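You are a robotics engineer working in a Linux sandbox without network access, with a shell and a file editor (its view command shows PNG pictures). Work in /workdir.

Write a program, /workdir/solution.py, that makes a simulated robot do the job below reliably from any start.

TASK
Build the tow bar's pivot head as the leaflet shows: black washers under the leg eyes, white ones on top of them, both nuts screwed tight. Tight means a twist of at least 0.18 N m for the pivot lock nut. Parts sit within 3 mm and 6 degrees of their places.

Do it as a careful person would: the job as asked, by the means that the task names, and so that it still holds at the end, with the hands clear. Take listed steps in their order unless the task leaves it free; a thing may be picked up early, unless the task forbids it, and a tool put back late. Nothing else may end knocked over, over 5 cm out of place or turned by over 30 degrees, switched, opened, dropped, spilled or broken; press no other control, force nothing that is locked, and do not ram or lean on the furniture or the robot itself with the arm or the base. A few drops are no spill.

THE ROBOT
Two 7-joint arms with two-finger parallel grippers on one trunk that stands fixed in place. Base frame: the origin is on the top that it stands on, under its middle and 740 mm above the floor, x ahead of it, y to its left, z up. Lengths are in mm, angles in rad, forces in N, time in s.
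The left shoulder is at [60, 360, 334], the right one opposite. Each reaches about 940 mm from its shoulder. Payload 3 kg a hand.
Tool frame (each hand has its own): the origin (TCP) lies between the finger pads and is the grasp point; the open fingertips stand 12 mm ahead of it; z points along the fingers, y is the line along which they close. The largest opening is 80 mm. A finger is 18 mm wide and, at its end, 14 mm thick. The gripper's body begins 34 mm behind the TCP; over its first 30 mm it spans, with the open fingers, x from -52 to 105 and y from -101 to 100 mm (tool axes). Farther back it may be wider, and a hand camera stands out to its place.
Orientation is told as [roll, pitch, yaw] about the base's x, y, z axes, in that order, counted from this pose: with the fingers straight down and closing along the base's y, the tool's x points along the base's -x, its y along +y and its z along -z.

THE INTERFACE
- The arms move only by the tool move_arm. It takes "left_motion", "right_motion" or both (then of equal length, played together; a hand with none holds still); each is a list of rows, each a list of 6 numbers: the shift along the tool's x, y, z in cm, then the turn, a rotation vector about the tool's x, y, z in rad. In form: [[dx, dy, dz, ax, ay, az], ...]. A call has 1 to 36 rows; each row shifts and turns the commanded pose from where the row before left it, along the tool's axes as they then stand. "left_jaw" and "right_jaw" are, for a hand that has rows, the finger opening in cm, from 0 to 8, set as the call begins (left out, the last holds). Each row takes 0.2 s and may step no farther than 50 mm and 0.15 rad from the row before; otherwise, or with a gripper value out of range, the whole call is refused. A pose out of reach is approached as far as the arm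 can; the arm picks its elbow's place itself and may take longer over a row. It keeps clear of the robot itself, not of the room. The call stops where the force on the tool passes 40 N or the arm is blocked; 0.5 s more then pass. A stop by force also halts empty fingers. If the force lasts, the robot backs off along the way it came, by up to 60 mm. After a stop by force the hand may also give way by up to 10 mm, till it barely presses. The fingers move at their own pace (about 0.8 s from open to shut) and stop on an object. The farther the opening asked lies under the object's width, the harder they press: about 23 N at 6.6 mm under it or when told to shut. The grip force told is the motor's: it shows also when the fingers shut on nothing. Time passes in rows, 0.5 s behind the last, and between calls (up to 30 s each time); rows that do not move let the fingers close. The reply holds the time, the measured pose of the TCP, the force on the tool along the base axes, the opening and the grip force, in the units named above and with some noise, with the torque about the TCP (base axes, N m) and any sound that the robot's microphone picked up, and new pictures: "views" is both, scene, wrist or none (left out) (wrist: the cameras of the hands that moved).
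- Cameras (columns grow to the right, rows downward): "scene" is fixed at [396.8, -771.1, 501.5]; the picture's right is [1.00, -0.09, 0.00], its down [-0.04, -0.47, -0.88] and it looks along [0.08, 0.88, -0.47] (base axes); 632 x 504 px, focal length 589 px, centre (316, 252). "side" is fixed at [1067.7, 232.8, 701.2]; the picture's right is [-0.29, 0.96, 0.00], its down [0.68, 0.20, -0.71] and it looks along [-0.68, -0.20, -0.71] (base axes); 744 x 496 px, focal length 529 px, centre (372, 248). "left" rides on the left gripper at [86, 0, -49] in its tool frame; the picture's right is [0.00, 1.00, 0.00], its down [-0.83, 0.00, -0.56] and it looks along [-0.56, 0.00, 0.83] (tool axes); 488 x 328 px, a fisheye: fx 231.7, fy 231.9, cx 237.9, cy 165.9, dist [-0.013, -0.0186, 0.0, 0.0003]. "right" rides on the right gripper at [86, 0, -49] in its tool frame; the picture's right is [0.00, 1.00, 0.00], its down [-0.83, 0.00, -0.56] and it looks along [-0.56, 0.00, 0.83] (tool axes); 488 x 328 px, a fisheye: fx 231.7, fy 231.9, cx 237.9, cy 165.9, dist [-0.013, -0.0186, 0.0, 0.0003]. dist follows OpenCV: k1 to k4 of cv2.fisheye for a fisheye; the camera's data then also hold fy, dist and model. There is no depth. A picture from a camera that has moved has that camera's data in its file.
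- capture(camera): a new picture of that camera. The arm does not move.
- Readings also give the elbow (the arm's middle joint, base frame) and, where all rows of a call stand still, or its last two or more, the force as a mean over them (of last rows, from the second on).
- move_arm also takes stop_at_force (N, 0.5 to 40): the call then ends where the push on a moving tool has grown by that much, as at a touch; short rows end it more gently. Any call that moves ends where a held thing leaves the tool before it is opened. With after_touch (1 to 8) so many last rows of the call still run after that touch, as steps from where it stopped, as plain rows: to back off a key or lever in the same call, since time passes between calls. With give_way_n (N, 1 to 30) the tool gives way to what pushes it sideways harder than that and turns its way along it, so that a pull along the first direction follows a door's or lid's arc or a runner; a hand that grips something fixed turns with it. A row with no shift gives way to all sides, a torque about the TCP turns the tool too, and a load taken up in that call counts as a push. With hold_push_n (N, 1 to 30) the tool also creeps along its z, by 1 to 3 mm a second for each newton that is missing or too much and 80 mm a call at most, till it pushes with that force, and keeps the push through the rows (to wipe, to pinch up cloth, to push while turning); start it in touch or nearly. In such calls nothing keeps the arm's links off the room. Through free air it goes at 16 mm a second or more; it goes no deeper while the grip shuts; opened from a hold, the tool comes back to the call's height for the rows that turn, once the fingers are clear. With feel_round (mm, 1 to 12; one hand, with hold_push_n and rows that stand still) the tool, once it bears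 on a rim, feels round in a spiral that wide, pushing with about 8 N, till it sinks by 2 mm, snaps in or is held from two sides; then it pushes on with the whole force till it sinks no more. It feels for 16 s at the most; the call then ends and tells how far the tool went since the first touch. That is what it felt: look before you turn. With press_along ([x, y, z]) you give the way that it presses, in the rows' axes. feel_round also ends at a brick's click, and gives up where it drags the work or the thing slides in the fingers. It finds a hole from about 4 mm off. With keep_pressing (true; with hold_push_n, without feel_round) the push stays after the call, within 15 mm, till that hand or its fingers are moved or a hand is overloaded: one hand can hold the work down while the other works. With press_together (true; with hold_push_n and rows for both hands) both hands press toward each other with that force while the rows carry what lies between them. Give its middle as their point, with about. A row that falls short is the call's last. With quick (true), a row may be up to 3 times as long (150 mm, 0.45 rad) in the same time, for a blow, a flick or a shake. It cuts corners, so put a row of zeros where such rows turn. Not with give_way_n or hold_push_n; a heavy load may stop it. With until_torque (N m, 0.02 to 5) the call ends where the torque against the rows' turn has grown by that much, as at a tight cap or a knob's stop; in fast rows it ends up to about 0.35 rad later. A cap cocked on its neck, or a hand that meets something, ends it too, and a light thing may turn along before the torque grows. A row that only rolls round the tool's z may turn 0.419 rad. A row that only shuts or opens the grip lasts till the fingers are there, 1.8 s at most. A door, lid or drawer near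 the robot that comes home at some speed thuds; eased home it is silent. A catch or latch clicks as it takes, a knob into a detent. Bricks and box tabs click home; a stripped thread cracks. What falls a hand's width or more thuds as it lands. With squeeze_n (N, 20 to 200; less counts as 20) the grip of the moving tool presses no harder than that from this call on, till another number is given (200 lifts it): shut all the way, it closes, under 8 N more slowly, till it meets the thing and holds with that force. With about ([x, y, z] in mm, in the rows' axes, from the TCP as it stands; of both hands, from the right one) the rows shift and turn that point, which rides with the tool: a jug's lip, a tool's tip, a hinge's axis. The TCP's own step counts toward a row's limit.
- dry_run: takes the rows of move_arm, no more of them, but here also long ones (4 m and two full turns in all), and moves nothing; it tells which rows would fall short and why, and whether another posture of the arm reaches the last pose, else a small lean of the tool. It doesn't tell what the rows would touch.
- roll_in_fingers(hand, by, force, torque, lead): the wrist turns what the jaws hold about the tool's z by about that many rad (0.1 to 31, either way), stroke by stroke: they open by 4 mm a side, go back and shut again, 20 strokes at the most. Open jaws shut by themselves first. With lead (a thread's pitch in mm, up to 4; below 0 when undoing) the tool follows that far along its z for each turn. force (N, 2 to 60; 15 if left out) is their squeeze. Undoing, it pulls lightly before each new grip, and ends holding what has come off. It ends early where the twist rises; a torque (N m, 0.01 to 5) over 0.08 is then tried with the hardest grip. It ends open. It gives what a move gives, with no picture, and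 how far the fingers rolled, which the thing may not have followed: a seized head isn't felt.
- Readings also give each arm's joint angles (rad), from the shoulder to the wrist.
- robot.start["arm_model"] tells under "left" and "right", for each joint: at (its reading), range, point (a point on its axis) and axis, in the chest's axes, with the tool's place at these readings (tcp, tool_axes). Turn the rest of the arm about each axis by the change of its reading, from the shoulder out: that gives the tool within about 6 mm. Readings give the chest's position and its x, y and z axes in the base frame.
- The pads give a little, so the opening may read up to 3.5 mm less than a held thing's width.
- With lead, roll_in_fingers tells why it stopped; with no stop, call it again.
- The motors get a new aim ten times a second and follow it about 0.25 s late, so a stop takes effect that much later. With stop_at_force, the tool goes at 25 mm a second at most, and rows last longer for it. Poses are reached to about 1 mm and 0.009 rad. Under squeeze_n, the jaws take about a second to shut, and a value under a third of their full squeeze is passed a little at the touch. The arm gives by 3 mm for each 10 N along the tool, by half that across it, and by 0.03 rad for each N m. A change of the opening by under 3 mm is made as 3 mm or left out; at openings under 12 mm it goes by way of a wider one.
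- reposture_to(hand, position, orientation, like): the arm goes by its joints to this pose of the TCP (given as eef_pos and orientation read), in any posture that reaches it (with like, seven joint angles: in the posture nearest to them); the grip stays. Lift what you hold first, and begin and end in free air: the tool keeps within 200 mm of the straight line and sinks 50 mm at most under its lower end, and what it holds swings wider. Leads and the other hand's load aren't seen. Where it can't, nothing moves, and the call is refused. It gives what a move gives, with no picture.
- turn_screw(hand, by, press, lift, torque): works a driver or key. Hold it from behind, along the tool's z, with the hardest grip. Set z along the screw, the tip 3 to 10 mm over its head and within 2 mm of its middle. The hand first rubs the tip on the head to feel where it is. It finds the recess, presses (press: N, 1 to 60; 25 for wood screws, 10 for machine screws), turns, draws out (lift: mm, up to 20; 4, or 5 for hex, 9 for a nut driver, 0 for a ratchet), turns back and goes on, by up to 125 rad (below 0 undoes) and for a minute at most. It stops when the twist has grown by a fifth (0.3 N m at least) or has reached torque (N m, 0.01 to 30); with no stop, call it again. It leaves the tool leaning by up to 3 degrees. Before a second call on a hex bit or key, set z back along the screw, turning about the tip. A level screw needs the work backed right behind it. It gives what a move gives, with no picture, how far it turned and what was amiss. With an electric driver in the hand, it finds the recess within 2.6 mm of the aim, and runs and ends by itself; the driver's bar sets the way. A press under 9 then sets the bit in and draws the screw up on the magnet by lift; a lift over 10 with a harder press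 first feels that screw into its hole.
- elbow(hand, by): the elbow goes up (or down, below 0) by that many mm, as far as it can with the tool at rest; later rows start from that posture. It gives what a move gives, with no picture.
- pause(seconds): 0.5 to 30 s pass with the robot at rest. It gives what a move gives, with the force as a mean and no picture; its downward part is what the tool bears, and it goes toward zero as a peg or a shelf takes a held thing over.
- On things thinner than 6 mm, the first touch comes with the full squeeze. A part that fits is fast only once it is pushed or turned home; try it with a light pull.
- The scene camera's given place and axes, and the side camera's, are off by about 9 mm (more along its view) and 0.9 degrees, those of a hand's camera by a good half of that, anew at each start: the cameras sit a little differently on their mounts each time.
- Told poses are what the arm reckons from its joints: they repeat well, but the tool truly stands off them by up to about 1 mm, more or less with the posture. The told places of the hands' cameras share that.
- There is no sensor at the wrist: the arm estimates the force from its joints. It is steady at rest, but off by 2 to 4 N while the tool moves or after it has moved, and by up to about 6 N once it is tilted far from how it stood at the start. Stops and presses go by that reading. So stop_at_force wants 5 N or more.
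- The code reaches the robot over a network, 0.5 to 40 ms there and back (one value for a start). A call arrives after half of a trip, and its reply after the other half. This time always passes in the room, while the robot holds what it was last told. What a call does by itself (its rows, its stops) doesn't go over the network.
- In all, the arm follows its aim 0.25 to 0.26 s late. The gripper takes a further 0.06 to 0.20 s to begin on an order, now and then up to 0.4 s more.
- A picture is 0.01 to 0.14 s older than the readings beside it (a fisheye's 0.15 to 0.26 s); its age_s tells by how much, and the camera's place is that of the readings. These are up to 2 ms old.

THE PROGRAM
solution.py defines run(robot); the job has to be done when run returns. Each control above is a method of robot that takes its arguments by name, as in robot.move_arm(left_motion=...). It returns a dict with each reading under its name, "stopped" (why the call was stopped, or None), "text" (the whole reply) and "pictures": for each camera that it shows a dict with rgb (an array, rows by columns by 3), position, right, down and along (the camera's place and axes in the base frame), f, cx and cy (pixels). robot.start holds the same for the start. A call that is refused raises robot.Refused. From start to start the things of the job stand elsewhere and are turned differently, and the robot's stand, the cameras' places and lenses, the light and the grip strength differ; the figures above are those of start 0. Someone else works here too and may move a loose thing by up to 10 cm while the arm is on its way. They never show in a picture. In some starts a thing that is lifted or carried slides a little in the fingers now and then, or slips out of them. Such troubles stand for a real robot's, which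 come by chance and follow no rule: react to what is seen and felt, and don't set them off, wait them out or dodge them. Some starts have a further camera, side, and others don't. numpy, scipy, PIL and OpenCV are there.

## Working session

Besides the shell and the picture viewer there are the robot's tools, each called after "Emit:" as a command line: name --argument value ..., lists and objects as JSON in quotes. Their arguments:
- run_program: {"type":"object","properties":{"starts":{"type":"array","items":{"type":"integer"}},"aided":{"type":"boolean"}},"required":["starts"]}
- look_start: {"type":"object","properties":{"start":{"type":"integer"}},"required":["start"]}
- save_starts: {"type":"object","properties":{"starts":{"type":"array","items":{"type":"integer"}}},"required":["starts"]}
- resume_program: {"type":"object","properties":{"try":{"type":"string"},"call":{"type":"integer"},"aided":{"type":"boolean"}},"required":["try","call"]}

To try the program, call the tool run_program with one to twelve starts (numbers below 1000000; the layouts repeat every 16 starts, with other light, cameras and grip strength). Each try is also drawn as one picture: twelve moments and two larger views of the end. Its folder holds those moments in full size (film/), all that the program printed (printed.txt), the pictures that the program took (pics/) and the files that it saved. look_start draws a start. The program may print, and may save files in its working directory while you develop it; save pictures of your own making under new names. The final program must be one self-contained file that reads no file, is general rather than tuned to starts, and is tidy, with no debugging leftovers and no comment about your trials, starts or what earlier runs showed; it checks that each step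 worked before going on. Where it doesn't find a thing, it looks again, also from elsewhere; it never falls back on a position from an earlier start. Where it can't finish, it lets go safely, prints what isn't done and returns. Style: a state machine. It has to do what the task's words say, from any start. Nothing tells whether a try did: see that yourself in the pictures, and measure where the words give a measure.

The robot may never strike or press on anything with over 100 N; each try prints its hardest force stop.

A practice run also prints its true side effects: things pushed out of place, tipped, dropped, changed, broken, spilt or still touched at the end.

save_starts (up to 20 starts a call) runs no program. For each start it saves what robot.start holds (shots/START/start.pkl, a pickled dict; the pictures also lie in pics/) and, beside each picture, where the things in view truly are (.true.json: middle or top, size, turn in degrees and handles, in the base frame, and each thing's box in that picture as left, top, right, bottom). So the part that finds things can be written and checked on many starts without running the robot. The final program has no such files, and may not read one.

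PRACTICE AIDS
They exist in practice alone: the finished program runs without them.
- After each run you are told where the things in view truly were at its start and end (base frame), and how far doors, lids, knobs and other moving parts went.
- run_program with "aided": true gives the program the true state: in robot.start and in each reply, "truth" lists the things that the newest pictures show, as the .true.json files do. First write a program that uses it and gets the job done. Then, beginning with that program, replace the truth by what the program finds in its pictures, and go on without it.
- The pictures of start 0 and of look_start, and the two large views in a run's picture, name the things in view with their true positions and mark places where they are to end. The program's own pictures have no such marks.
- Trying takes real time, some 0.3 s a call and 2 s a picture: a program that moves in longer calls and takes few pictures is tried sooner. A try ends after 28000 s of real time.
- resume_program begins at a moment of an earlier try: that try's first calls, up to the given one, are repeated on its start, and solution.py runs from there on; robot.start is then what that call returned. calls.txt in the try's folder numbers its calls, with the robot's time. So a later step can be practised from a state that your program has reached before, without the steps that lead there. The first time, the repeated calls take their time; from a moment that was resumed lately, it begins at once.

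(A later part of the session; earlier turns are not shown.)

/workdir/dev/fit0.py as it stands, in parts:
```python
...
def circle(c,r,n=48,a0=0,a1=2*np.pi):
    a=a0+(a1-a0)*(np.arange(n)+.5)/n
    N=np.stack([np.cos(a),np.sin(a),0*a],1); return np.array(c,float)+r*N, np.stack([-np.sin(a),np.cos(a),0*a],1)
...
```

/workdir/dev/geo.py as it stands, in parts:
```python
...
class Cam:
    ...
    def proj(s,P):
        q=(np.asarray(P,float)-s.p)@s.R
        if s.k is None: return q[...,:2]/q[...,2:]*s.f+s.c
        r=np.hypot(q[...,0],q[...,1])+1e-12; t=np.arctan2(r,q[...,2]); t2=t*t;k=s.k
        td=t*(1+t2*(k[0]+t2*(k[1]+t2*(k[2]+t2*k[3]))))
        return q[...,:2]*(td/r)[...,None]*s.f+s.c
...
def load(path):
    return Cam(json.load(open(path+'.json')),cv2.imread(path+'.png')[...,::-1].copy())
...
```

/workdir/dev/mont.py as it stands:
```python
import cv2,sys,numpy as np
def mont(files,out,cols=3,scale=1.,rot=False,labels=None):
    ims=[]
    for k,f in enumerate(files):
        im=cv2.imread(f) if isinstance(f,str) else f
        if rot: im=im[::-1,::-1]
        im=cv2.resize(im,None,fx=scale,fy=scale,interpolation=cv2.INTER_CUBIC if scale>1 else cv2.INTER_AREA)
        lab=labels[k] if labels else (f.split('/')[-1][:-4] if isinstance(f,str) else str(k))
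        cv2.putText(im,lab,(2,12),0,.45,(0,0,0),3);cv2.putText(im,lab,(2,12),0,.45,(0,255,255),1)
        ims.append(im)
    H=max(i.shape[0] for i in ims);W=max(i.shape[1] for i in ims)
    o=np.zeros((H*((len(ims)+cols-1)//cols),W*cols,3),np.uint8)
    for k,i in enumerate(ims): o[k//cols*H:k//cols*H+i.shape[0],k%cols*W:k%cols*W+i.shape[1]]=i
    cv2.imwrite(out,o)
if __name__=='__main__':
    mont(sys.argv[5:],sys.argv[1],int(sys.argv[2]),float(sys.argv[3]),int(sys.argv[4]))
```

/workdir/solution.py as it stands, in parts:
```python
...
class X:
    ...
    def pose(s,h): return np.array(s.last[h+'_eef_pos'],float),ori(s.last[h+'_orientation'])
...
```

View /workdir/tmp/a.png

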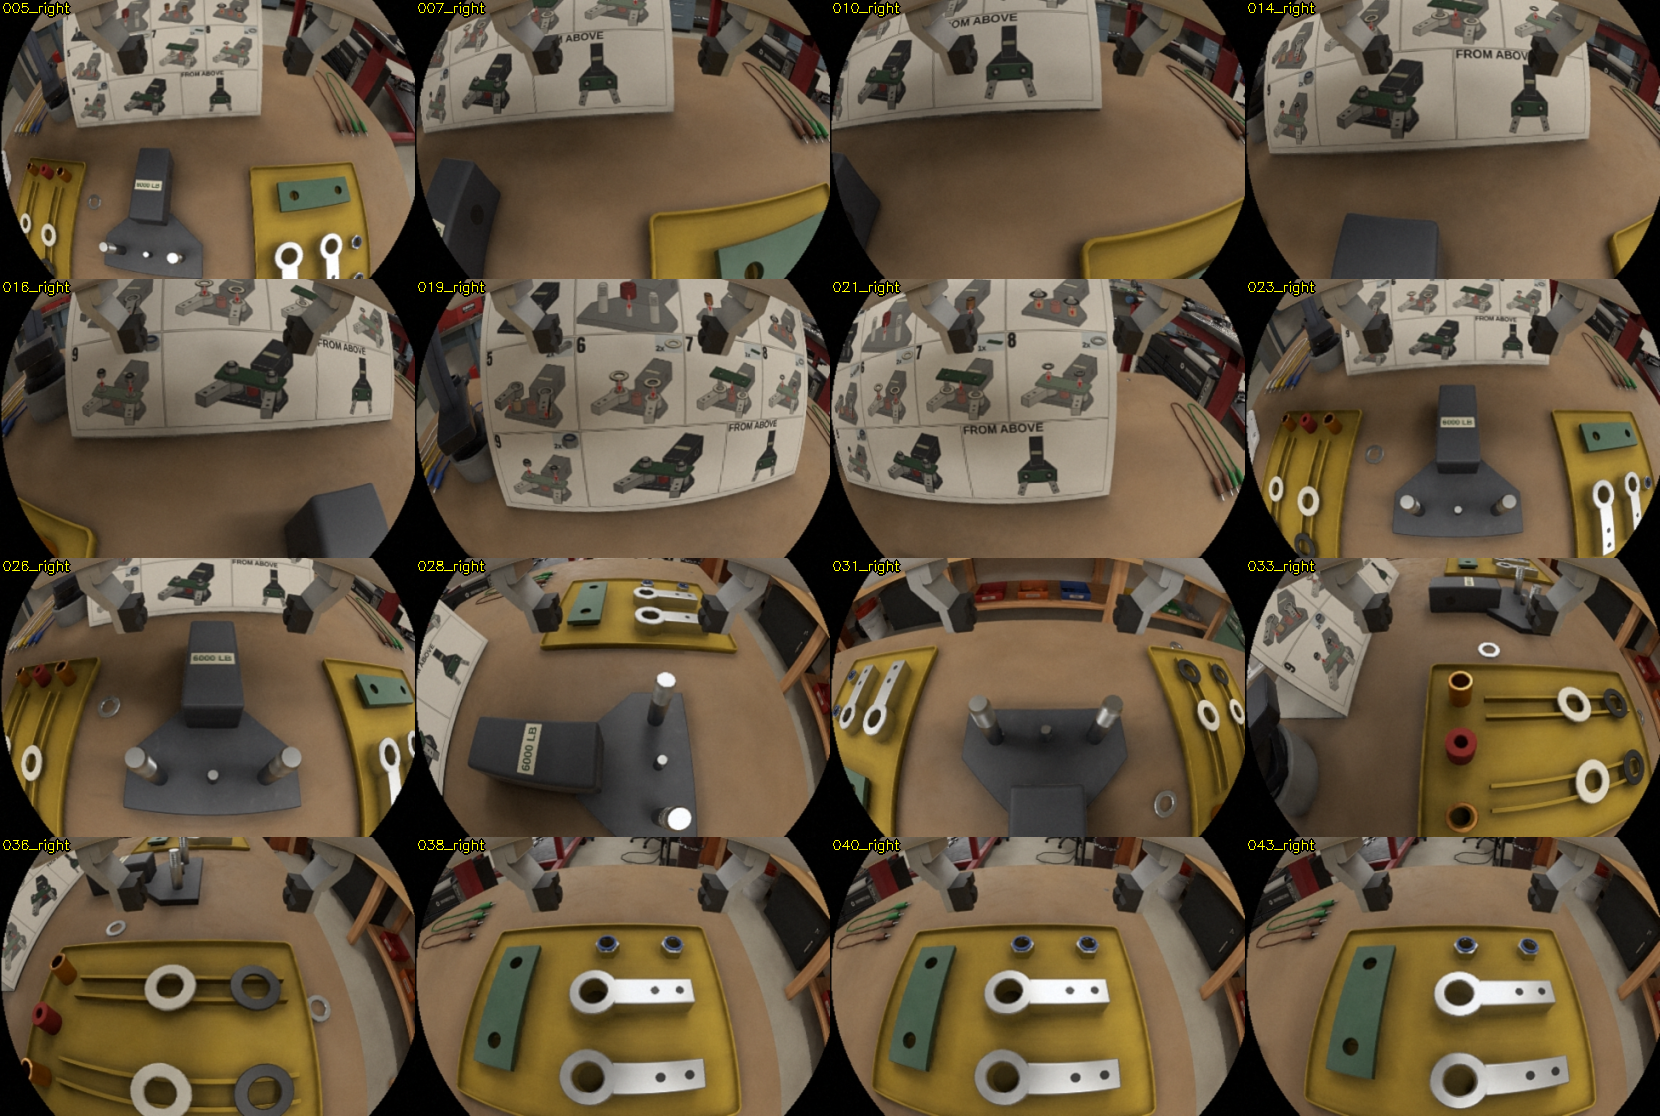

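View /workdir/tmp/b.png

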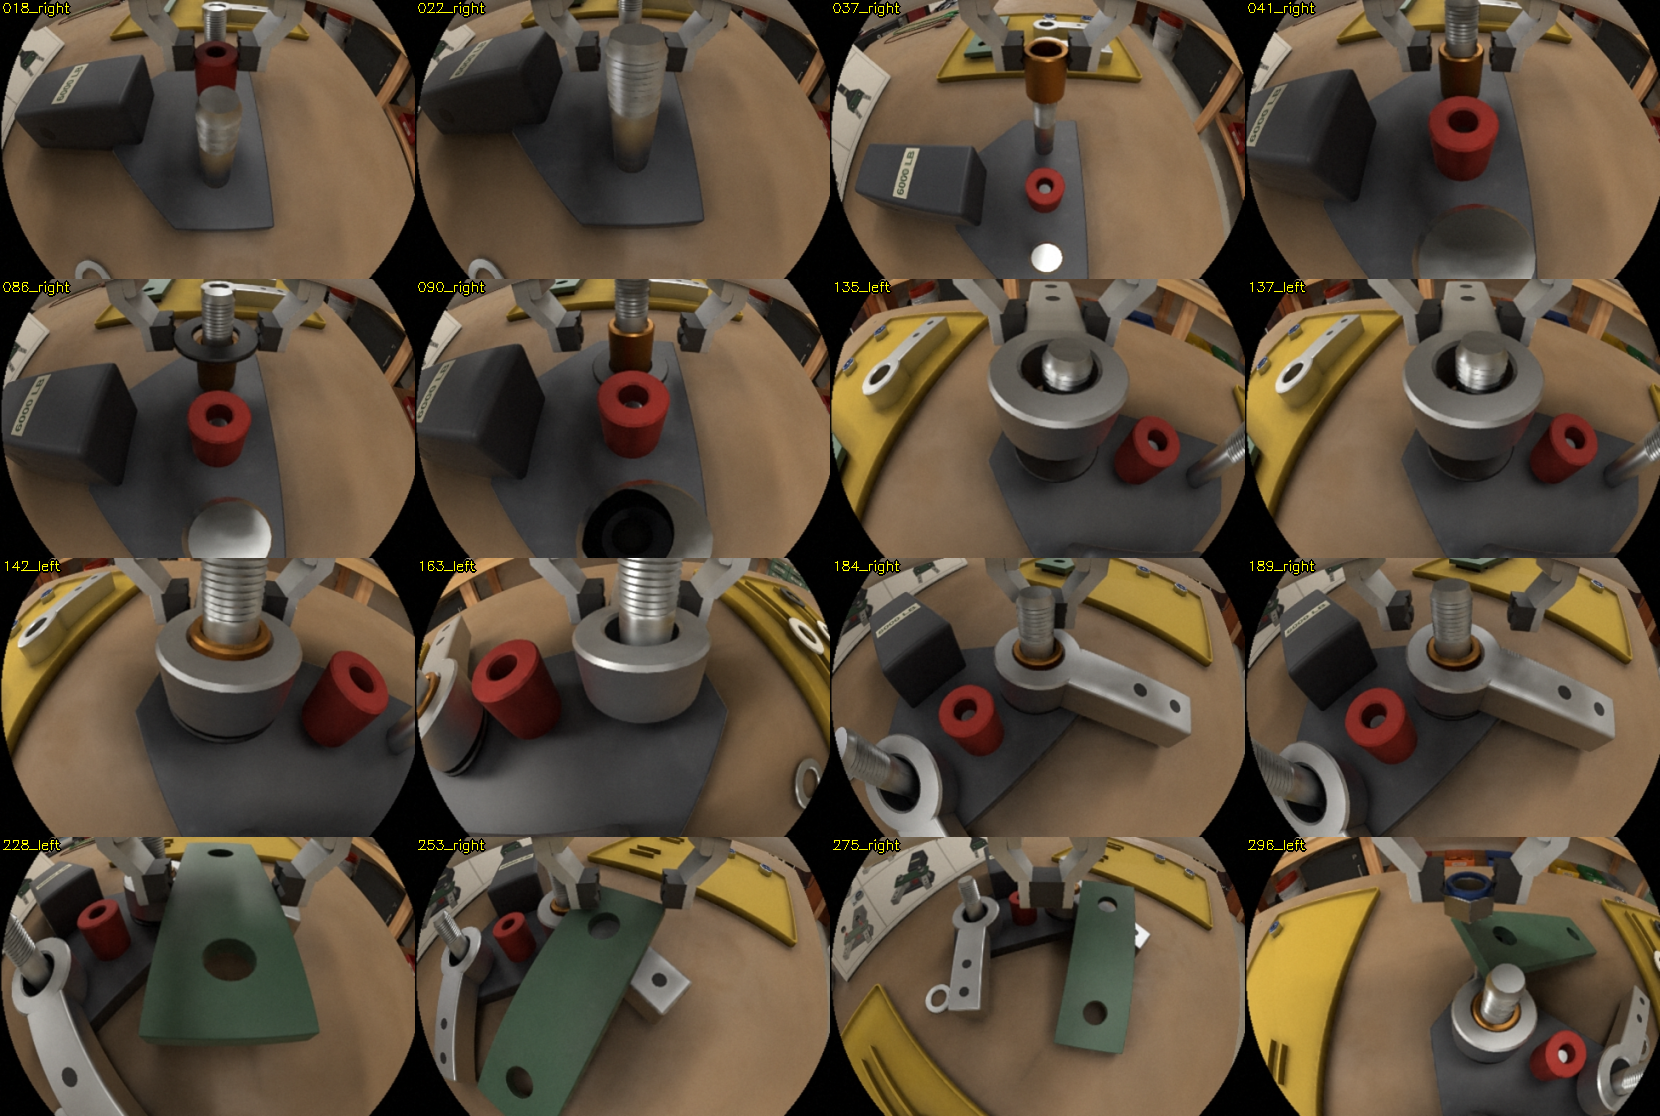

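```bash
mkdir -p /workdir/src; cd /workdir; python3 - <<'E'
import pickle
s=pickle.load(open('shots/0/start.pkl','rb'))
print(s.keys()); print(s['arm_model']['left']); print({k:v for k,v in s['pictures']['left'].items() if k!='rgb'})
E
cat runs/012_start0/printed.txt | head -20; cat dev/e6.py | head -30; ls runs/002_start7; cat runs/002_start7/printed.txt | head -30 | cut -c1-600
```

```text
dict_keys(['stopped', 'text', 'time', 'left_eef_pos', 'left_orientation', 'left_contact_force', 'left_torque', 'left_gripper_width', 'left_grip_force', 'left_joint angles', 'left_elbow', 'right_eef_pos', 'right_orientation', 'right_contact_force', 'right_torque', 'right_gripper_width', 'right_grip_force', 'right_joint angles', 'right_elbow', 'chest position', 'chest axes', 'pictures', 'arm_model'])
{'at': [0.06632, -0.06074, 0.04904, 2.10783, 0.00349, 1.09415, 0.1138], 'range': [[-2.86234, 2.86234], [-1.72788, 1.72788], [-2.86234, 2.86234], [0.10472, 3.03687], [-2.86234, 2.86234], [-0.57596, 3.12414], [-3.64774, 2.07694]], 'point': [[60.0, 360.0, 0.0], [60.0, 360.0, 0.0], [40.9, 361.3, 315.5], [122.7, 351.8, 320.5], [499.3, 308.4, 217.7], [499.3, 308.4, 217.7], [586.7, 298.4, 110.7]], 'axis': [[0.0, 0.0, -1.0], [0.0663, 0.9978, 0.0], [0.0606, -0.004, -0.9982], [0.1151, 0.9933, 0.003], [-0.8829, 0.101, 0.4585], [0.1136, 0.9935, -0.0001], [-0.0003, 0.0001, 1.0]], 'slides': [False, False, False, False, False, False, False], 'tcp': [586.8, 298.4, 10.7], 'tool_axes': [[-1.0, 0.0, -0.0003], [0.0, 1.0, -0.0001], [0.0003, -0.0001, -1.0]]}
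{'position': array([500.5, 297.9, 393.2]), 'right': array([1.e-04, 1.e+00, 1.e-04]), 'down': array([ 8.264e-01, -2.000e-04,  5.630e-01]), 'along': array([ 0.563 ,  0.    , -0.8264]), 'f': 231.7, 'cx': 237.9, 'cy': 165.9, 'fy': 231.9, 'dist': array([-0.013 , -0.0186,  0.    ,  0.0003]), 'model': 'fisheye', 'age_s': 0.248}
t5.1 right go [ 410. -120.  150.] err [-0.1  0.1  0.2] rot [ 0.001  0.001 -0.005] F [1.0, 0.0, 0.5] T [-0.15, -0.02, -0.03] w 0.0 g 16.0 stop 
t10.3 right go [ 410. -120.    5.] err [ 0.6 -0.8 10.3] rot [ 0.     0.002 -0.002] F [-1.2, 2.2, -1.4] T [-0.28, -0.21, -0.07] w 0.0 g 15.0 stop stopped in row 17 (right hand): the force on the tool change
touch -40 15.3 15.0
t16.0 right go [ 410. -120.    5.] err [ 0.5 -0.6 10.2] rot [-0.001  0.001 -0.   ] F [-0.1, -1.0, 1.5] T [0.02, -0.13, -0.13] w 0.0 g 15.0 stop stopped in row 17 (right hand): the force on the tool change
touch -45 15.2 14.8
t21.6 right go [ 410. -120.    5.] err [ 0.2 -0.9  9.8] rot [-0.     0.001 -0.001] F [1.6, 0.3, 2.6] T [-0.26, -0.05, -0.05] w 0.0 g 15.8 stop stopped in row 18 (right hand): the force on the tool change
touch -50 14.8 14.6
t27.4 right go [ 410. -120.    5.] err [ 0.  -0.1 11.5] rot [-0.004 -0.003  0.001] F [1.4, -0.3, 1.5] T [-0.17, 0.01, 0.02] w 0.0 g 15.5 stop stopped in row 17 (right hand): the force on the tool change
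touch -55 16.5 14.3
t32.1 right go [ 410. -120.    5.] err [-0.3 -0.6 17.6] rot [-0.001 -0.001  0.003] F [-0.4, 1.9, 1.0] T [-0.29, -0.26, -0.05] w 0.0 g 15.1 stop stopped in row 13 (right hand): the force on the tool change
touch -60 22.6 13.8
t43.7 right go [ 450. -130.    5.] err [ 0.1 -1.1 29.4] rot [ 0.005  0.007 -0.   ] F [1.0, -3.9, 0.5] T [0.4, 0.12, 0.08] w 0.0 g 15.1 stop stopped in row 8 (right hand): the force on the tool changed
touch 0 34.4 12.0
t47.6 right go [ 450. -130.    5.] err [-0.3 -0.6 30. ] rot [ 0.007  0.007 -0.   ] F [0.0, -0.7, -0.2] T [0.04, 0.05, 0.04] w 36.0 g 0.0 stop stopped in row 7 (right hand): the force on the tool passed 
touch 0 35.0 12.0
t53.5 right go [ 450. -130.    5.] err [ 0.  -0.1  9.3] rot [ 0.003  0.002 -0.003] F [-0.3, -0.9, 0.5] T [0.15, -0.04, -0.05] w 35.8 g 0.0 stop stopped in row 18 (right hand): the force on the tool change
touch 15 14.3 13.9
t59.1 right go [ 450. -130.    5.] err [ 0.2 -0.1  9.8] rot [ 0.004  0.005 -0.002] F [-0.1, 0.0, -0.1] T [0.04, -0.16, 0.03] w 35.8 g 0.1 stop stopped in row 17 (right hand): the force on the tool change
touch 20 14.8 14.4
t65.1 right go [ 450. -130.    5.] err [ 0.4 -0.9 10.2] rot [ 0.005  0.005 -0.003] F [-0.1, 2.2, 0.9] T [-0.19, -0.27, 0.15] w 36.0 g 0.4 stop stopped in row 18 (right hand): the force on the tool change
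def run(robot):
    x=X(robot);h='right'
    x.go('left',[400,600,400],down(0),say=False)
    x.go(h,[410,-120,150],down(-45,-40),jaw=0)
    for tl in (-40,-45,-50,-55,-60):
        R=down(-45,tl); t=np.radians(tl)
        x.go(h,[410,-120,45],R,say=False)
        x.go(h,[410,-120,5],R,step=2,stop_at_force=6); print('touch',tl,x.pose(h)[0][2],round(12*np.cos(t)+9*abs(np.sin(t)),1))
        x.shot('scene')
        x.go(h,[410,-120,60],R,say=False)
    x.go(h,[410,-120,150],down(0,0),say=False)
    x.go(h,[480,-110,150],down(135,0),say=False)
    for tl,j in ((0,0),(0,36),(15,36),(20,36),(25,36)):
        R=down(135+60,tl); t=np.radians(tl)
        x.go(h,[450,-130,45],R,say=False,jaw=j)
        x.go(h,[450,-130,5],R,step=2,stop_at_force=6); print('touch',tl,x.pose(h)[0][2],round(12*np.cos(t)+9*abs(np.sin(t)),1))
        x.go(h,[450,-130,60],R,say=False)
picscat: runs/002_start7/printed.txt: No such file or directory
```

```bash
cd /workdir; python3 dev/mont.py tmp/a.png 4 0.8 1 $(for i in $(seq 0 15); do echo shots/$i/pics/000_left.png; done)
```

```text
(no output)
```

View /workdir/tmp/a.png

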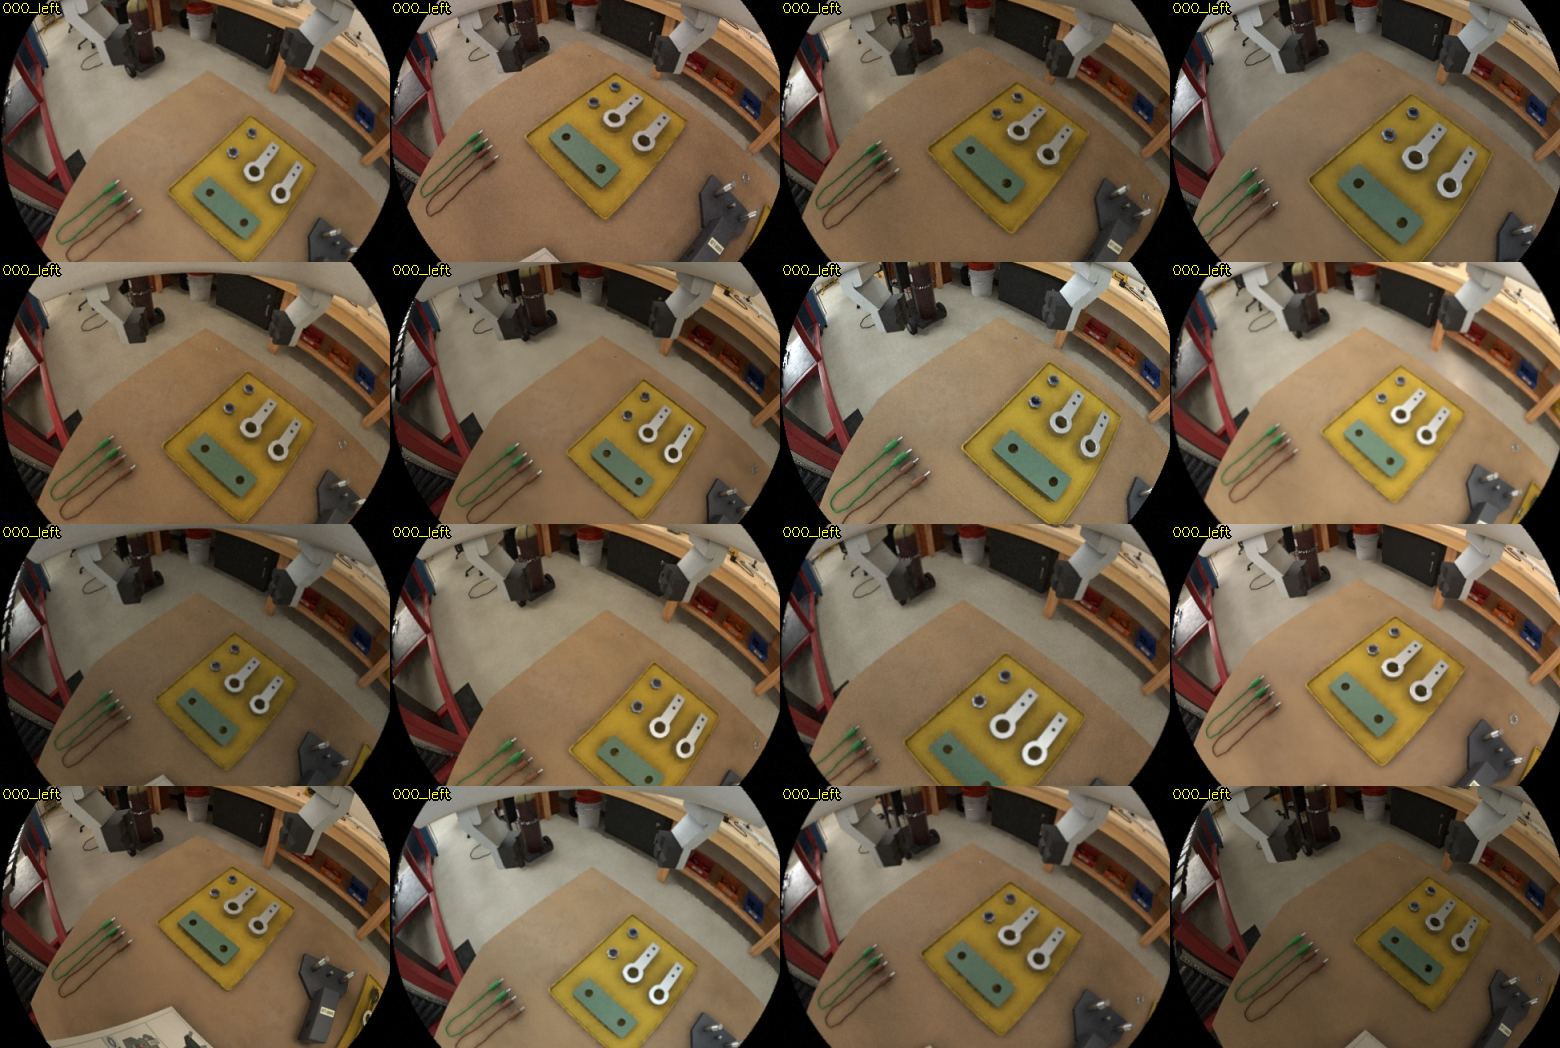

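```bash
cd /workdir; cat > dev/mlib.py <<'E'
import numpy as np, cv2, pickle, time
from dataclasses import dataclass, replace
from scipy.spatial.transform import Rotation
FINGERS_DOWN=np.diag([-1.,1.,-1.])
def heading(deg): return np.array([np.cos(np.radians(deg)),np.sin(np.radians(deg)),0.])
def bearing(v): return float(np.degrees(np.arctan2(v[1],v[0])))
def wrap(a,period=360.): return (a+period/2)%period-period/2
@dataclass(frozen=True)
class Pose:
    p: np.ndarray
    yaw: float
    lean: float=0.
    @property
    def R(self): return Rotation.from_euler('ZY',[self.yaw,-self.lean],degrees=True).as_matrix()@FINGERS_DOWN
    def at(self,z): return replace(self,p=np.array([self.p[0],self.p[1],z]))
    def moved(self,d): return replace(self,p=self.p+d)
class Arm:
    def __init__(s,robot,side):
        s.robot,s.side=robot,side; s.reply=robot.start; s.log=[]
        s.aim=(s.p,s.R); s.pose=Pose(s.p,bearing(-s.R[:,0]))
    def read(s,k): return s.reply[f'{s.side}_{k}']
    @property
    def p(s): return np.array(s.read('eef_pos'),float)
    @property
    def R(s): return Rotation.from_euler('xyz',s.read('orientation')).as_matrix()@FINGERS_DOWN
    def rows(s,path,step=45.,turn=8.):
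        rows=[]; p,R=s.aim; a=replace(s.pose,p=p)
        for b in path:
            n=int(max(1,np.ceil(np.linalg.norm(b.p-a.p)/step),np.ceil(np.hypot(b.yaw-a.yaw,b.lean-a.lean)/turn)))
            for t in np.arange(1,n+1)/n:
                q=Pose(a.p+t*(b.p-a.p),a.yaw+t*(b.yaw-a.yaw),a.lean+t*(b.lean-a.lean)); Q=q.R
                rows.append([*map(float,R.T@(q.p-p)/10),*map(float,Rotation.from_matrix(R.T@Q).as_rotvec())]); p,R=q.p,Q
            a=b
        return rows
    def resync(s):
        R=s.R; yaw=s.pose.yaw+wrap(bearing(R[:,1])-90-s.pose.yaw)
        s.aim=(s.p,R); s.pose=Pose(s.p,yaw,float(np.degrees(np.arcsin(R[:,2]@heading(yaw)))))
    def move(s,*path,jaw=None,step=45.,turn=7.5,rest=0,look=False,**kw):
        rows=s.rows(path,step,turn)+[[0.]*6]*rest
        if jaw is not None: kw[s.side+'_jaw']=jaw/10
        while rows:
            part,rows=rows[:36],rows[36:]
            s.reply=s.robot.move_arm(**{s.side+'_motion':part},**kw,**({'views':'wrist'} if look and not rows else {}))
            if s.reply['stopped']: break
        if path: s.pose=path[-1]; s.aim=(s.pose.p,s.pose.R)
        ok=not s.reply['stopped'] and np.linalg.norm(s.p-s.aim[0])<1.6 and Rotation.from_matrix(s.R.T@s.aim[1]).magnitude()<.02
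        if not ok or 'hold_push_n' in kw: s.resync()
        return ok
    def yaws(s,xy):
        az=bearing(np.array(xy[:2])-(60,360 if s.side=='left' else -360))
        return (az-199,az+109) if s.side=='left' else (az-109,az+199)
    def joints(s,q):
        m=s.robot.start['arm_model'][s.side]; p=np.array(m['tcp'],float); R=np.array(m['tool_axes']).T
        for i in range(6,-1,-1):
            T=Rotation.from_rotvec(np.array(m['axis'][i])*(q[i]-m['at'][i])).as_matrix(); a=np.array(m['point'][i])
            p=a+T@(p-a); R=T@R
        o=Rotation.from_matrix(R@FINGERS_DOWN).as_euler('xyz')
        s.reply=s.robot.reposture_to(hand=s.side,position=[float(v) for v in p+s.robot.start['chest position']],orientation=[float(v) for v in o],like=[float(v) for v in q])
        s.resync()
    def shot(s,tag):
        s.log.append(dict(tag=tag,pic=s.reply['pictures'][s.side],p=s.p,R=s.R,truth=s.reply.get('truth')))
def view(target,yaw,height,angle):
    "pose whose camera is height above target and sees it angle off the vertical"
    return Pose(np.array(target,float)+heading(yaw)*(86-height*np.tan(np.radians(angle)))+[0,0,height-49],yaw)
E
cat > dev/g1.py <<'E'
def run(robot):
    L=Arm(robot,'left'); Rr=Arm(robot,'right'); T=robot.start['truth']
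    if isinstance(T,dict): T=T['things']
    def go(tag,pose):
        z=max(pose.p[2],L.pose.p[2],110)
        ok=L.move(L.pose.at(z),pose.at(z),pose,rest=2,look=True)
        if not ok: print('short',tag,np.round(pose.p),round(pose.yaw),np.round(L.p-pose.p),L.reply['stopped'])
        L.shot(tag)
    def near(yaws,xy):
        lo,hi=L.yaws(xy); c=[y+k for y in yaws for k in(-360,0,360) if lo<=y+k<=hi]
        return min(c,key=lambda y:abs(y-L.pose.yaw))
    try:
        Rr.joints([.45,-.2,-np.pi/2-.45,1.7,0,1.4,0])
        for u,v in((580,-120),(580,-300),(300,-300),(300,-110),(30,-110),(30,-290)):
            c=heading(45)*u+heading(135)*v
            go('survey',view(c,-45,290,0))
        y=[t for t in T if 'bar yoke' in t['name']][0]; ya=y['yaw']; c=np.array(y['centre'][:2]+[30.])-heading(ya+90)*25
        for d,h,a in((-180,200,22),(-180,135,30),(-90,200,38),(-90,140,28),(0,200,22),(0,135,30)):
            go('cal',view(c,ya+d,h,a))
        seen=set()
        T=sorted(T,key=lambda t:-t['centre'][0]-t['centre'][1])
        for t in T:
            n=t['name']
            if any(k in n for k in('tray','bar yoke','plug','leaflet')) or (n in seen and 'bolt washer' not in n): continue
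            seen.add(n); c=np.array(t['centre'],float); c[2]=t['foot_top_z'][1]
            yaw=near([-45,135],c)
            if np.hypot(c[0]-60,c[1]+360)<260: yaw=near([bearing(c-[60,-360,0])+180],c); a=(42,48)
            elif np.hypot(c[0]-60,c[1]-360)>720: a=(30,40)
            else: a=(16,34)
            go(n,view(c,yaw,160,a[0])); go(n,view(c,yaw,115,a[1]))
        L.move(L.pose.at(200))
    finally: pickle.dump(L.log,open('log.pkl','wb'))
E
cat dev/mlib.py dev/g1.py > solution.py
```

```text
(no output)
```

Emit:
run_program --starts '[1,6,8,12]' --aided true

```text
start 1: the program ran to its end; ended at 74 s after 32 calls; force stops 0; side effects: none; picture: runs/013_start1/film.png
truly, at the start (base frame, mm): tow bar yoke middle [392.0, 6.0, 37.0], turned 42.0 degrees; pivot bushing middle [113.0, -125.0, 20.0], turned 42.0 degrees; black thrust washer middle [263.0, -266.0, 15.0], turned 42.0 degrees; leg eye middle [614.0, 110.0, 16.0], turned 45.0 degrees; white thrust washer middle [212.0, -211.0, 15.0], turned 42.0 degrees; pivot bolt washer middle [90.0, -173.0, 10.0], turned -5.0 degrees; pivot bushing middle [202.0, -44.0, 20.0], turned 42.0 degrees; black thrust washer middle [329.0, -205.0, 15.0], turned 42.0 degrees; leg eye middle [668.0, 164.0, 16.0], turned 45.0 degrees; white thrust washer middle [279.0, -150.0, 15.0], turned 42.0 degrees; pivot bolt washer middle [492.0, -138.0, 2.0], turned -130.0 degrees; leg bumper middle [158.0, -84.0, 18.0], turned 42.0 degrees; yoke top plate middle [569.0, 251.0, 17.0], turned 45.0 degrees; pivot lock nut middle [749.0, 176.0, 12.0], turned 45.0 degrees; pivot lock nut middle [696.0, 229.0, 12.0], turned 45.0 degrees; pivot leg tray middle [629.0, 191.0, 7.0], turned 45.0 degrees
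truly, at the end (base frame, mm): tow bar yoke middle [392.0, 6.0, 37.0], turned 42.0 degrees; pivot bushing middle [113.0, -125.0, 20.0], turned 42.0 degrees; black thrust washer middle [263.0, -266.0, 15.0], turned 42.0 degrees; leg eye middle [614.0, 110.0, 16.0], turned 45.0 degrees; white thrust washer middle [212.0, -211.0, 15.0], turned 42.0 degrees; pivot bolt washer middle [90.0, -173.0, 10.0], turned -5.0 degrees; pivot bushing middle [202.0, -44.0, 20.0], turned 42.0 degrees; black thrust washer middle [329.0, -205.0, 15.0], turned 42.0 degrees; leg eye middle [668.0, 164.0, 16.0], turned 45.0 degrees; white thrust washer middle [279.0, -150.0, 15.0], turned 42.0 degrees; pivot bolt washer middle [492.0, -138.0, 2.0], turned -130.0 degrees; leg bumper middle [158.0, -84.0, 18.0], turned 42.0 degrees; yoke top plate middle [569.0, 251.0, 17.0], turned 45.0 degrees; pivot lock nut middle [749.0, 176.0, 12.0], turned 45.0 degrees; pivot lock nut middle [696.0, 229.0, 12.0], turned 45.0 degrees; blue bullet plug middle [-8.0, -111.0, 7.0], turned -135.0 degrees

start 6: the program ran to its end; ended at 75 s after 32 calls; force stops 0; side effects: none; picture: runs/013_start6/film.png
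truly, at the start (base frame, mm): tow bar yoke middle [374.0, 8.0, 37.0], turned 48.0 degrees; pivot bushing middle [134.0, -148.0, 20.0], turned 45.0 degrees; black thrust washer middle [290.0, -283.0, 15.0], turned 45.0 degrees; leg eye middle [614.0, 110.0, 16.0], turned 45.0 degrees; white thrust washer middle [237.0, -230.0, 15.0], turned 45.0 degrees; pivot bolt washer middle [142.0, -276.0, 2.0], turned 73.0 degrees; pivot bushing middle [219.0, -64.0, 20.0], turned 45.0 degrees; black thrust washer middle [354.0, -219.0, 15.0], turned 45.0 degrees; leg eye middle [668.0, 164.0, 16.0], turned 45.0 degrees; white thrust washer middle [301.0, -166.0, 15.0], turned 45.0 degrees; pivot bolt washer middle [231.0, 68.0, 2.0], turned -83.0 degrees; leg bumper middle [177.0, -106.0, 18.0], turned 45.0 degrees; yoke top plate middle [569.0, 251.0, 17.0], turned 45.0 degrees; pivot lock nut middle [749.0, 176.0, 12.0], turned 45.0 degrees; pivot lock nut middle [696.0, 229.0, 12.0], turned 45.0 degrees; brown bullet plug middle [546.0, 443.0, 7.0], turned -135.0 degrees
truly, at the end (base frame, mm): tow bar yoke middle [374.0, 8.0, 37.0], turned 48.0 degrees; pivot bushing middle [134.0, -148.0, 20.0], turned 45.0 degrees; black thrust washer middle [290.0, -283.0, 15.0], turned 45.0 degrees; leg eye middle [614.0, 110.0, 16.0], turned 45.0 degrees; white thrust washer middle [237.0, -230.0, 15.0], turned 45.0 degrees; pivot bolt washer middle [142.0, -276.0, 2.0], turned 73.0 degrees; pivot bushing middle [219.0, -64.0, 20.0], turned 45.0 degrees; black thrust washer middle [354.0, -219.0, 15.0], turned 45.0 degrees; leg eye middle [668.0, 164.0, 16.0], turned 45.0 degrees; white thrust washer middle [301.0, -166.0, 15.0], turned 45.0 degrees; pivot bolt washer middle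 [231.0, 68.0, 2.0], turned -83.0 degrees; leg bumper middle [177.0, -106.0, 18.0], turned 45.0 degrees; yoke top plate middle [569.0, 251.0, 17.0], turned 45.0 degrees; pivot lock nut middle [749.0, 176.0, 12.0], turned 45.0 degrees; pivot lock nut middle [696.0, 229.0, 12.0], turned 45.0 degrees; pivot washer tray middle [255.0, -184.0, 7.0], turned 45.0 degrees

start 8: the program ran to its end; ended at 74 s after 32 calls; force stops 0; side effects: none; picture: runs/013_start8/film.png
truly, at the start (base frame, mm): tow bar yoke middle [389.0, 14.0, 37.0], turned 48.0 degrees; pivot bushing middle [135.0, -142.0, 20.0], turned 45.0 degrees; black thrust washer middle [290.0, -278.0, 15.0], turned 45.0 degrees; leg eye middle [614.0, 110.0, 16.0], turned 45.0 degrees; white thrust washer middle [237.0, -224.0, 15.0], turned 45.0 degrees; pivot bolt washer middle [47.0, -156.0, 2.0], turned -36.0 degrees; pivot bushing middle [221.0, -58.0, 20.0], turned 45.0 degrees; black thrust washer middle [354.0, -214.0, 15.0], turned 45.0 degrees; leg eye middle [668.0, 164.0, 16.0], turned 45.0 degrees; white thrust washer middle [301.0, -161.0, 15.0], turned 45.0 degrees; pivot bolt washer middle [235.0, 86.0, 2.0], turned 166.0 degrees; leg bumper middle [178.0, -100.0, 18.0], turned 45.0 degrees; yoke top plate middle [569.0, 251.0, 17.0], turned 45.0 degrees; pivot lock nut middle [749.0, 176.0, 12.0], turned 45.0 degrees; pivot lock nut middle [696.0, 229.0, 12.0], turned 45.0 degrees; pivot leg tray middle [629.0, 191.0, 7.0], turned 45.0 degrees
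truly, at the end (base frame, mm): tow bar yoke middle [389.0, 14.0, 37.0], turned 48.0 degrees; pivot bushing middle [135.0, -142.0, 20.0], turned 45.0 degrees; black thrust washer middle [290.0, -278.0, 15.0], turned 45.0 degrees; leg eye middle [614.0, 110.0, 16.0], turned 45.0 degrees; white thrust washer middle [237.0, -224.0, 15.0], turned 45.0 degrees; pivot bolt washer middle [47.0, -156.0, 2.0], turned -36.0 degrees; pivot bushing middle [221.0, -58.0, 20.0], turned 45.0 degrees; black thrust washer middle [354.0, -214.0, 15.0], turned 45.0 degrees; leg eye middle [668.0, 164.0, 16.0], turned 45.0 degrees; white thrust washer middle [301.0, -161.0, 15.0], turned 45.0 degrees; pivot bolt washer middle [235.0, 86.0, 2.0], turned 166.0 degrees; leg bumper middle [178.0, -100.0, 18.0], turned 45.0 degrees; yoke top plate middle [569.0, 251.0, 17.0], turned 45.0 degrees; pivot lock nut middle [749.0, 176.0, 12.0], turned 45.0 degrees; pivot lock nut middle [696.0, 229.0, 12.0], turned 45.0 degrees; blue bullet plug middle [-8.0, -111.0, 7.0], turned -135.0 degrees
short white thrust washer [ 329. -189.  128.] -45 [ 0.  1. -1.] None

start 12: the program ran to its end; ended at 77 s after 32 calls; force stops 0; side effects: none; picture: runs/013_start12/film.png
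truly, at the start (base frame, mm): tow bar yoke middle [396.0, -1.0, 37.0], turned 61.0 degrees; pivot bushing middle [134.0, -148.0, 20.0], turned 45.0 degrees; black thrust washer middle [290.0, -283.0, 15.0], turned 45.0 degrees; leg eye middle [614.0, 110.0, 16.0], turned 45.0 degrees; white thrust washer middle [237.0, -230.0, 15.0], turned 45.0 degrees; pivot bolt washer middle [195.0, -379.0, 2.0], turned -44.0 degrees; pivot bushing middle [219.0, -64.0, 20.0], turned 45.0 degrees; black thrust washer middle [354.0, -219.0, 15.0], turned 45.0 degrees; leg eye middle [668.0, 164.0, 16.0], turned 45.0 degrees; white thrust washer middle [301.0, -166.0, 15.0], turned 45.0 degrees; pivot bolt washer middle [209.0, 39.0, 2.0], turned -80.0 degrees; leg bumper middle [177.0, -106.0, 18.0], turned 45.0 degrees; yoke top plate middle [569.0, 251.0, 17.0], turned 45.0 degrees; pivot lock nut middle [749.0, 176.0, 12.0], turned 45.0 degrees; pivot lock nut middle [696.0, 229.0, 12.0], turned 45.0 degrees; pivot head leaflet middle [198.0, 250.0, 133.0], turned 43.0 degrees
truly, at the end (base frame, mm): tow bar yoke middle [396.0, -1.0, 37.0], turned 61.0 degrees; pivot bushing middle [134.0, -148.0, 20.0], turned 45.0 degrees; black thrust washer middle [290.0, -283.0, 15.0], turned 45.0 degrees; leg eye middle [614.0, 110.0, 16.0], turned 45.0 degrees; white thrust washer middle [237.0, -230.0, 15.0], turned 45.0 degrees; pivot bolt washer middle [195.0, -379.0, 2.0], turned -44.0 degrees; pivot bushing middle [219.0, -64.0, 20.0], turned 45.0 degrees; black thrust washer middle [354.0, -219.0, 15.0], turned 45.0 degrees; leg eye middle [668.0, 164.0, 16.0], turned 45.0 degrees; white thrust washer middle [301.0, -166.0, 15.0], turned 45.0 degrees; pivot bolt washer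 middle [209.0, 39.0, 2.0], turned -80.0 degrees; leg bumper middle [177.0, -106.0, 18.0], turned 45.0 degrees; yoke top plate middle [569.0, 251.0, 17.0], turned 45.0 degrees; pivot lock nut middle [749.0, 176.0, 12.0], turned 45.0 degrees; pivot lock nut middle [696.0, 229.0, 12.0], turned 45.0 degrees; pivot washer tray middle [255.0, -184.0, 7.0], turned 45.0 degrees
short pivot bolt washer [215.  33.  69.] -45 [-0.  2.  1.] None
```

```bash
cd /workdir; python3 - <<'E'
import sys; sys.path.insert(0,'dev')
from mont import mont
import pickle
L=pickle.load(open('runs/013_start1/log.pkl','rb'))
mont([l['pic']['rgb'][...,::-1].copy() for l in L],'tmp/a.png',5,.75,True,[f"{i} {l['tag']}" for i,l in enumerate(L)])
E
```

```text
(no output)
```

View /workdir/tmp/a.png

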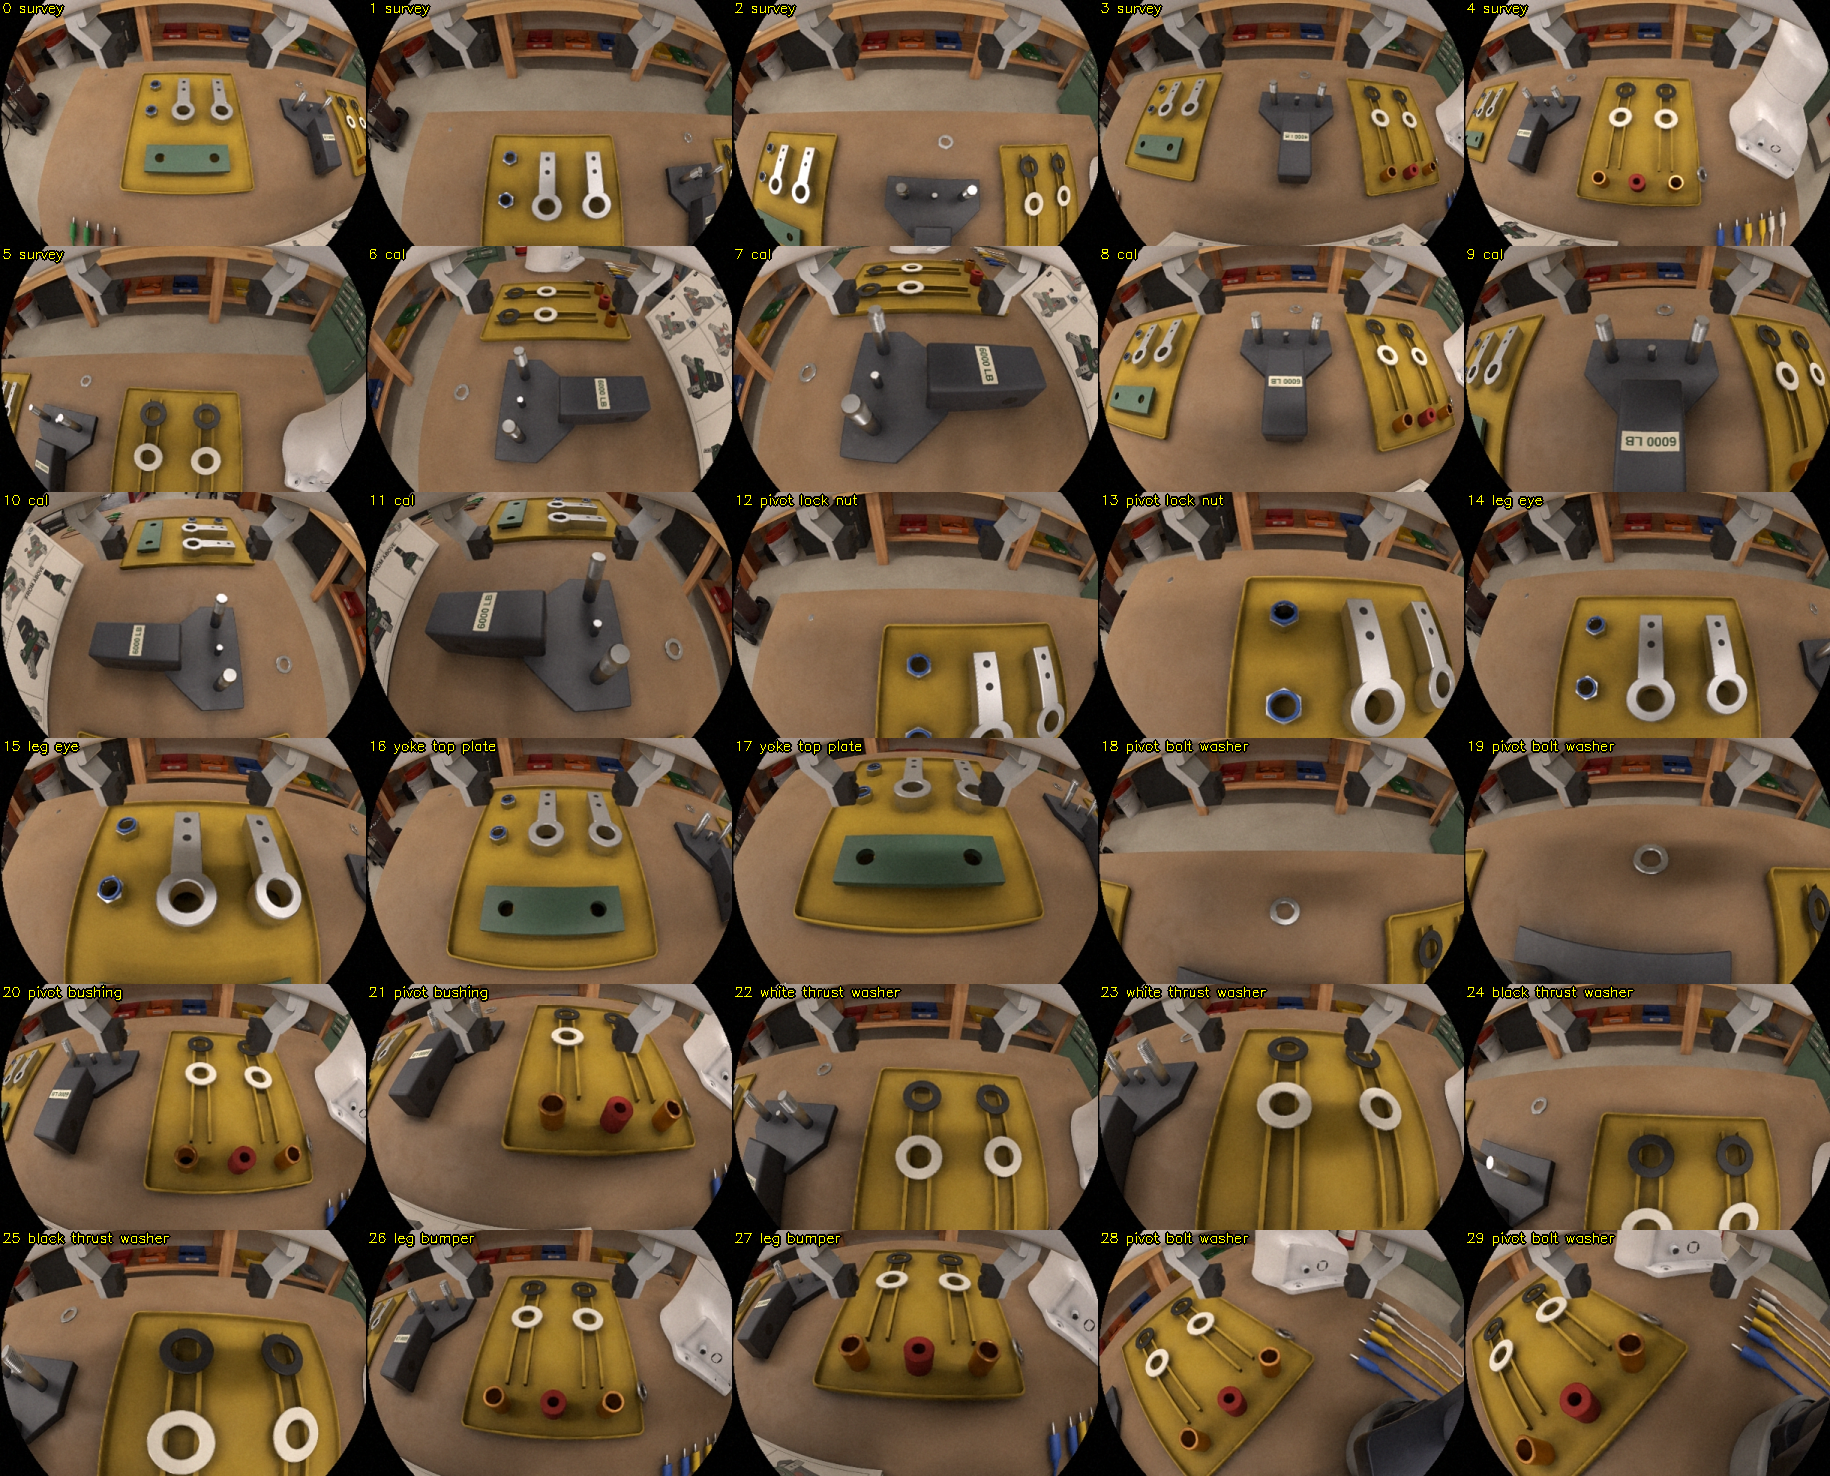

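```bash
cd /workdir; python3 - <<'E'
import sys; sys.path.insert(0,'dev')
from geo import *; from mont import mont
ims=[]
for s,c in ((3,'scene'),(7,'scene'),(13,'scene'),(2,'scene'),(12,'scene'),(1,'scene')):
    k=load(f'shots/{s}/pics/000_{c}'); im=k.rgb[...,::-1].copy()
    for z in range(0,501,100):
        a=np.linspace(0,2*np.pi,40); P=np.stack([50*np.cos(a),50*np.sin(a),0*a+z],1)
        for u in k.proj(P): cv2.circle(im,tuple(int(x) for x in u),1,(0,255,255),-1)
    ims.append(im)
mont(ims,'tmp/a.png',3,.85)
E
```

```text
(no output)
```

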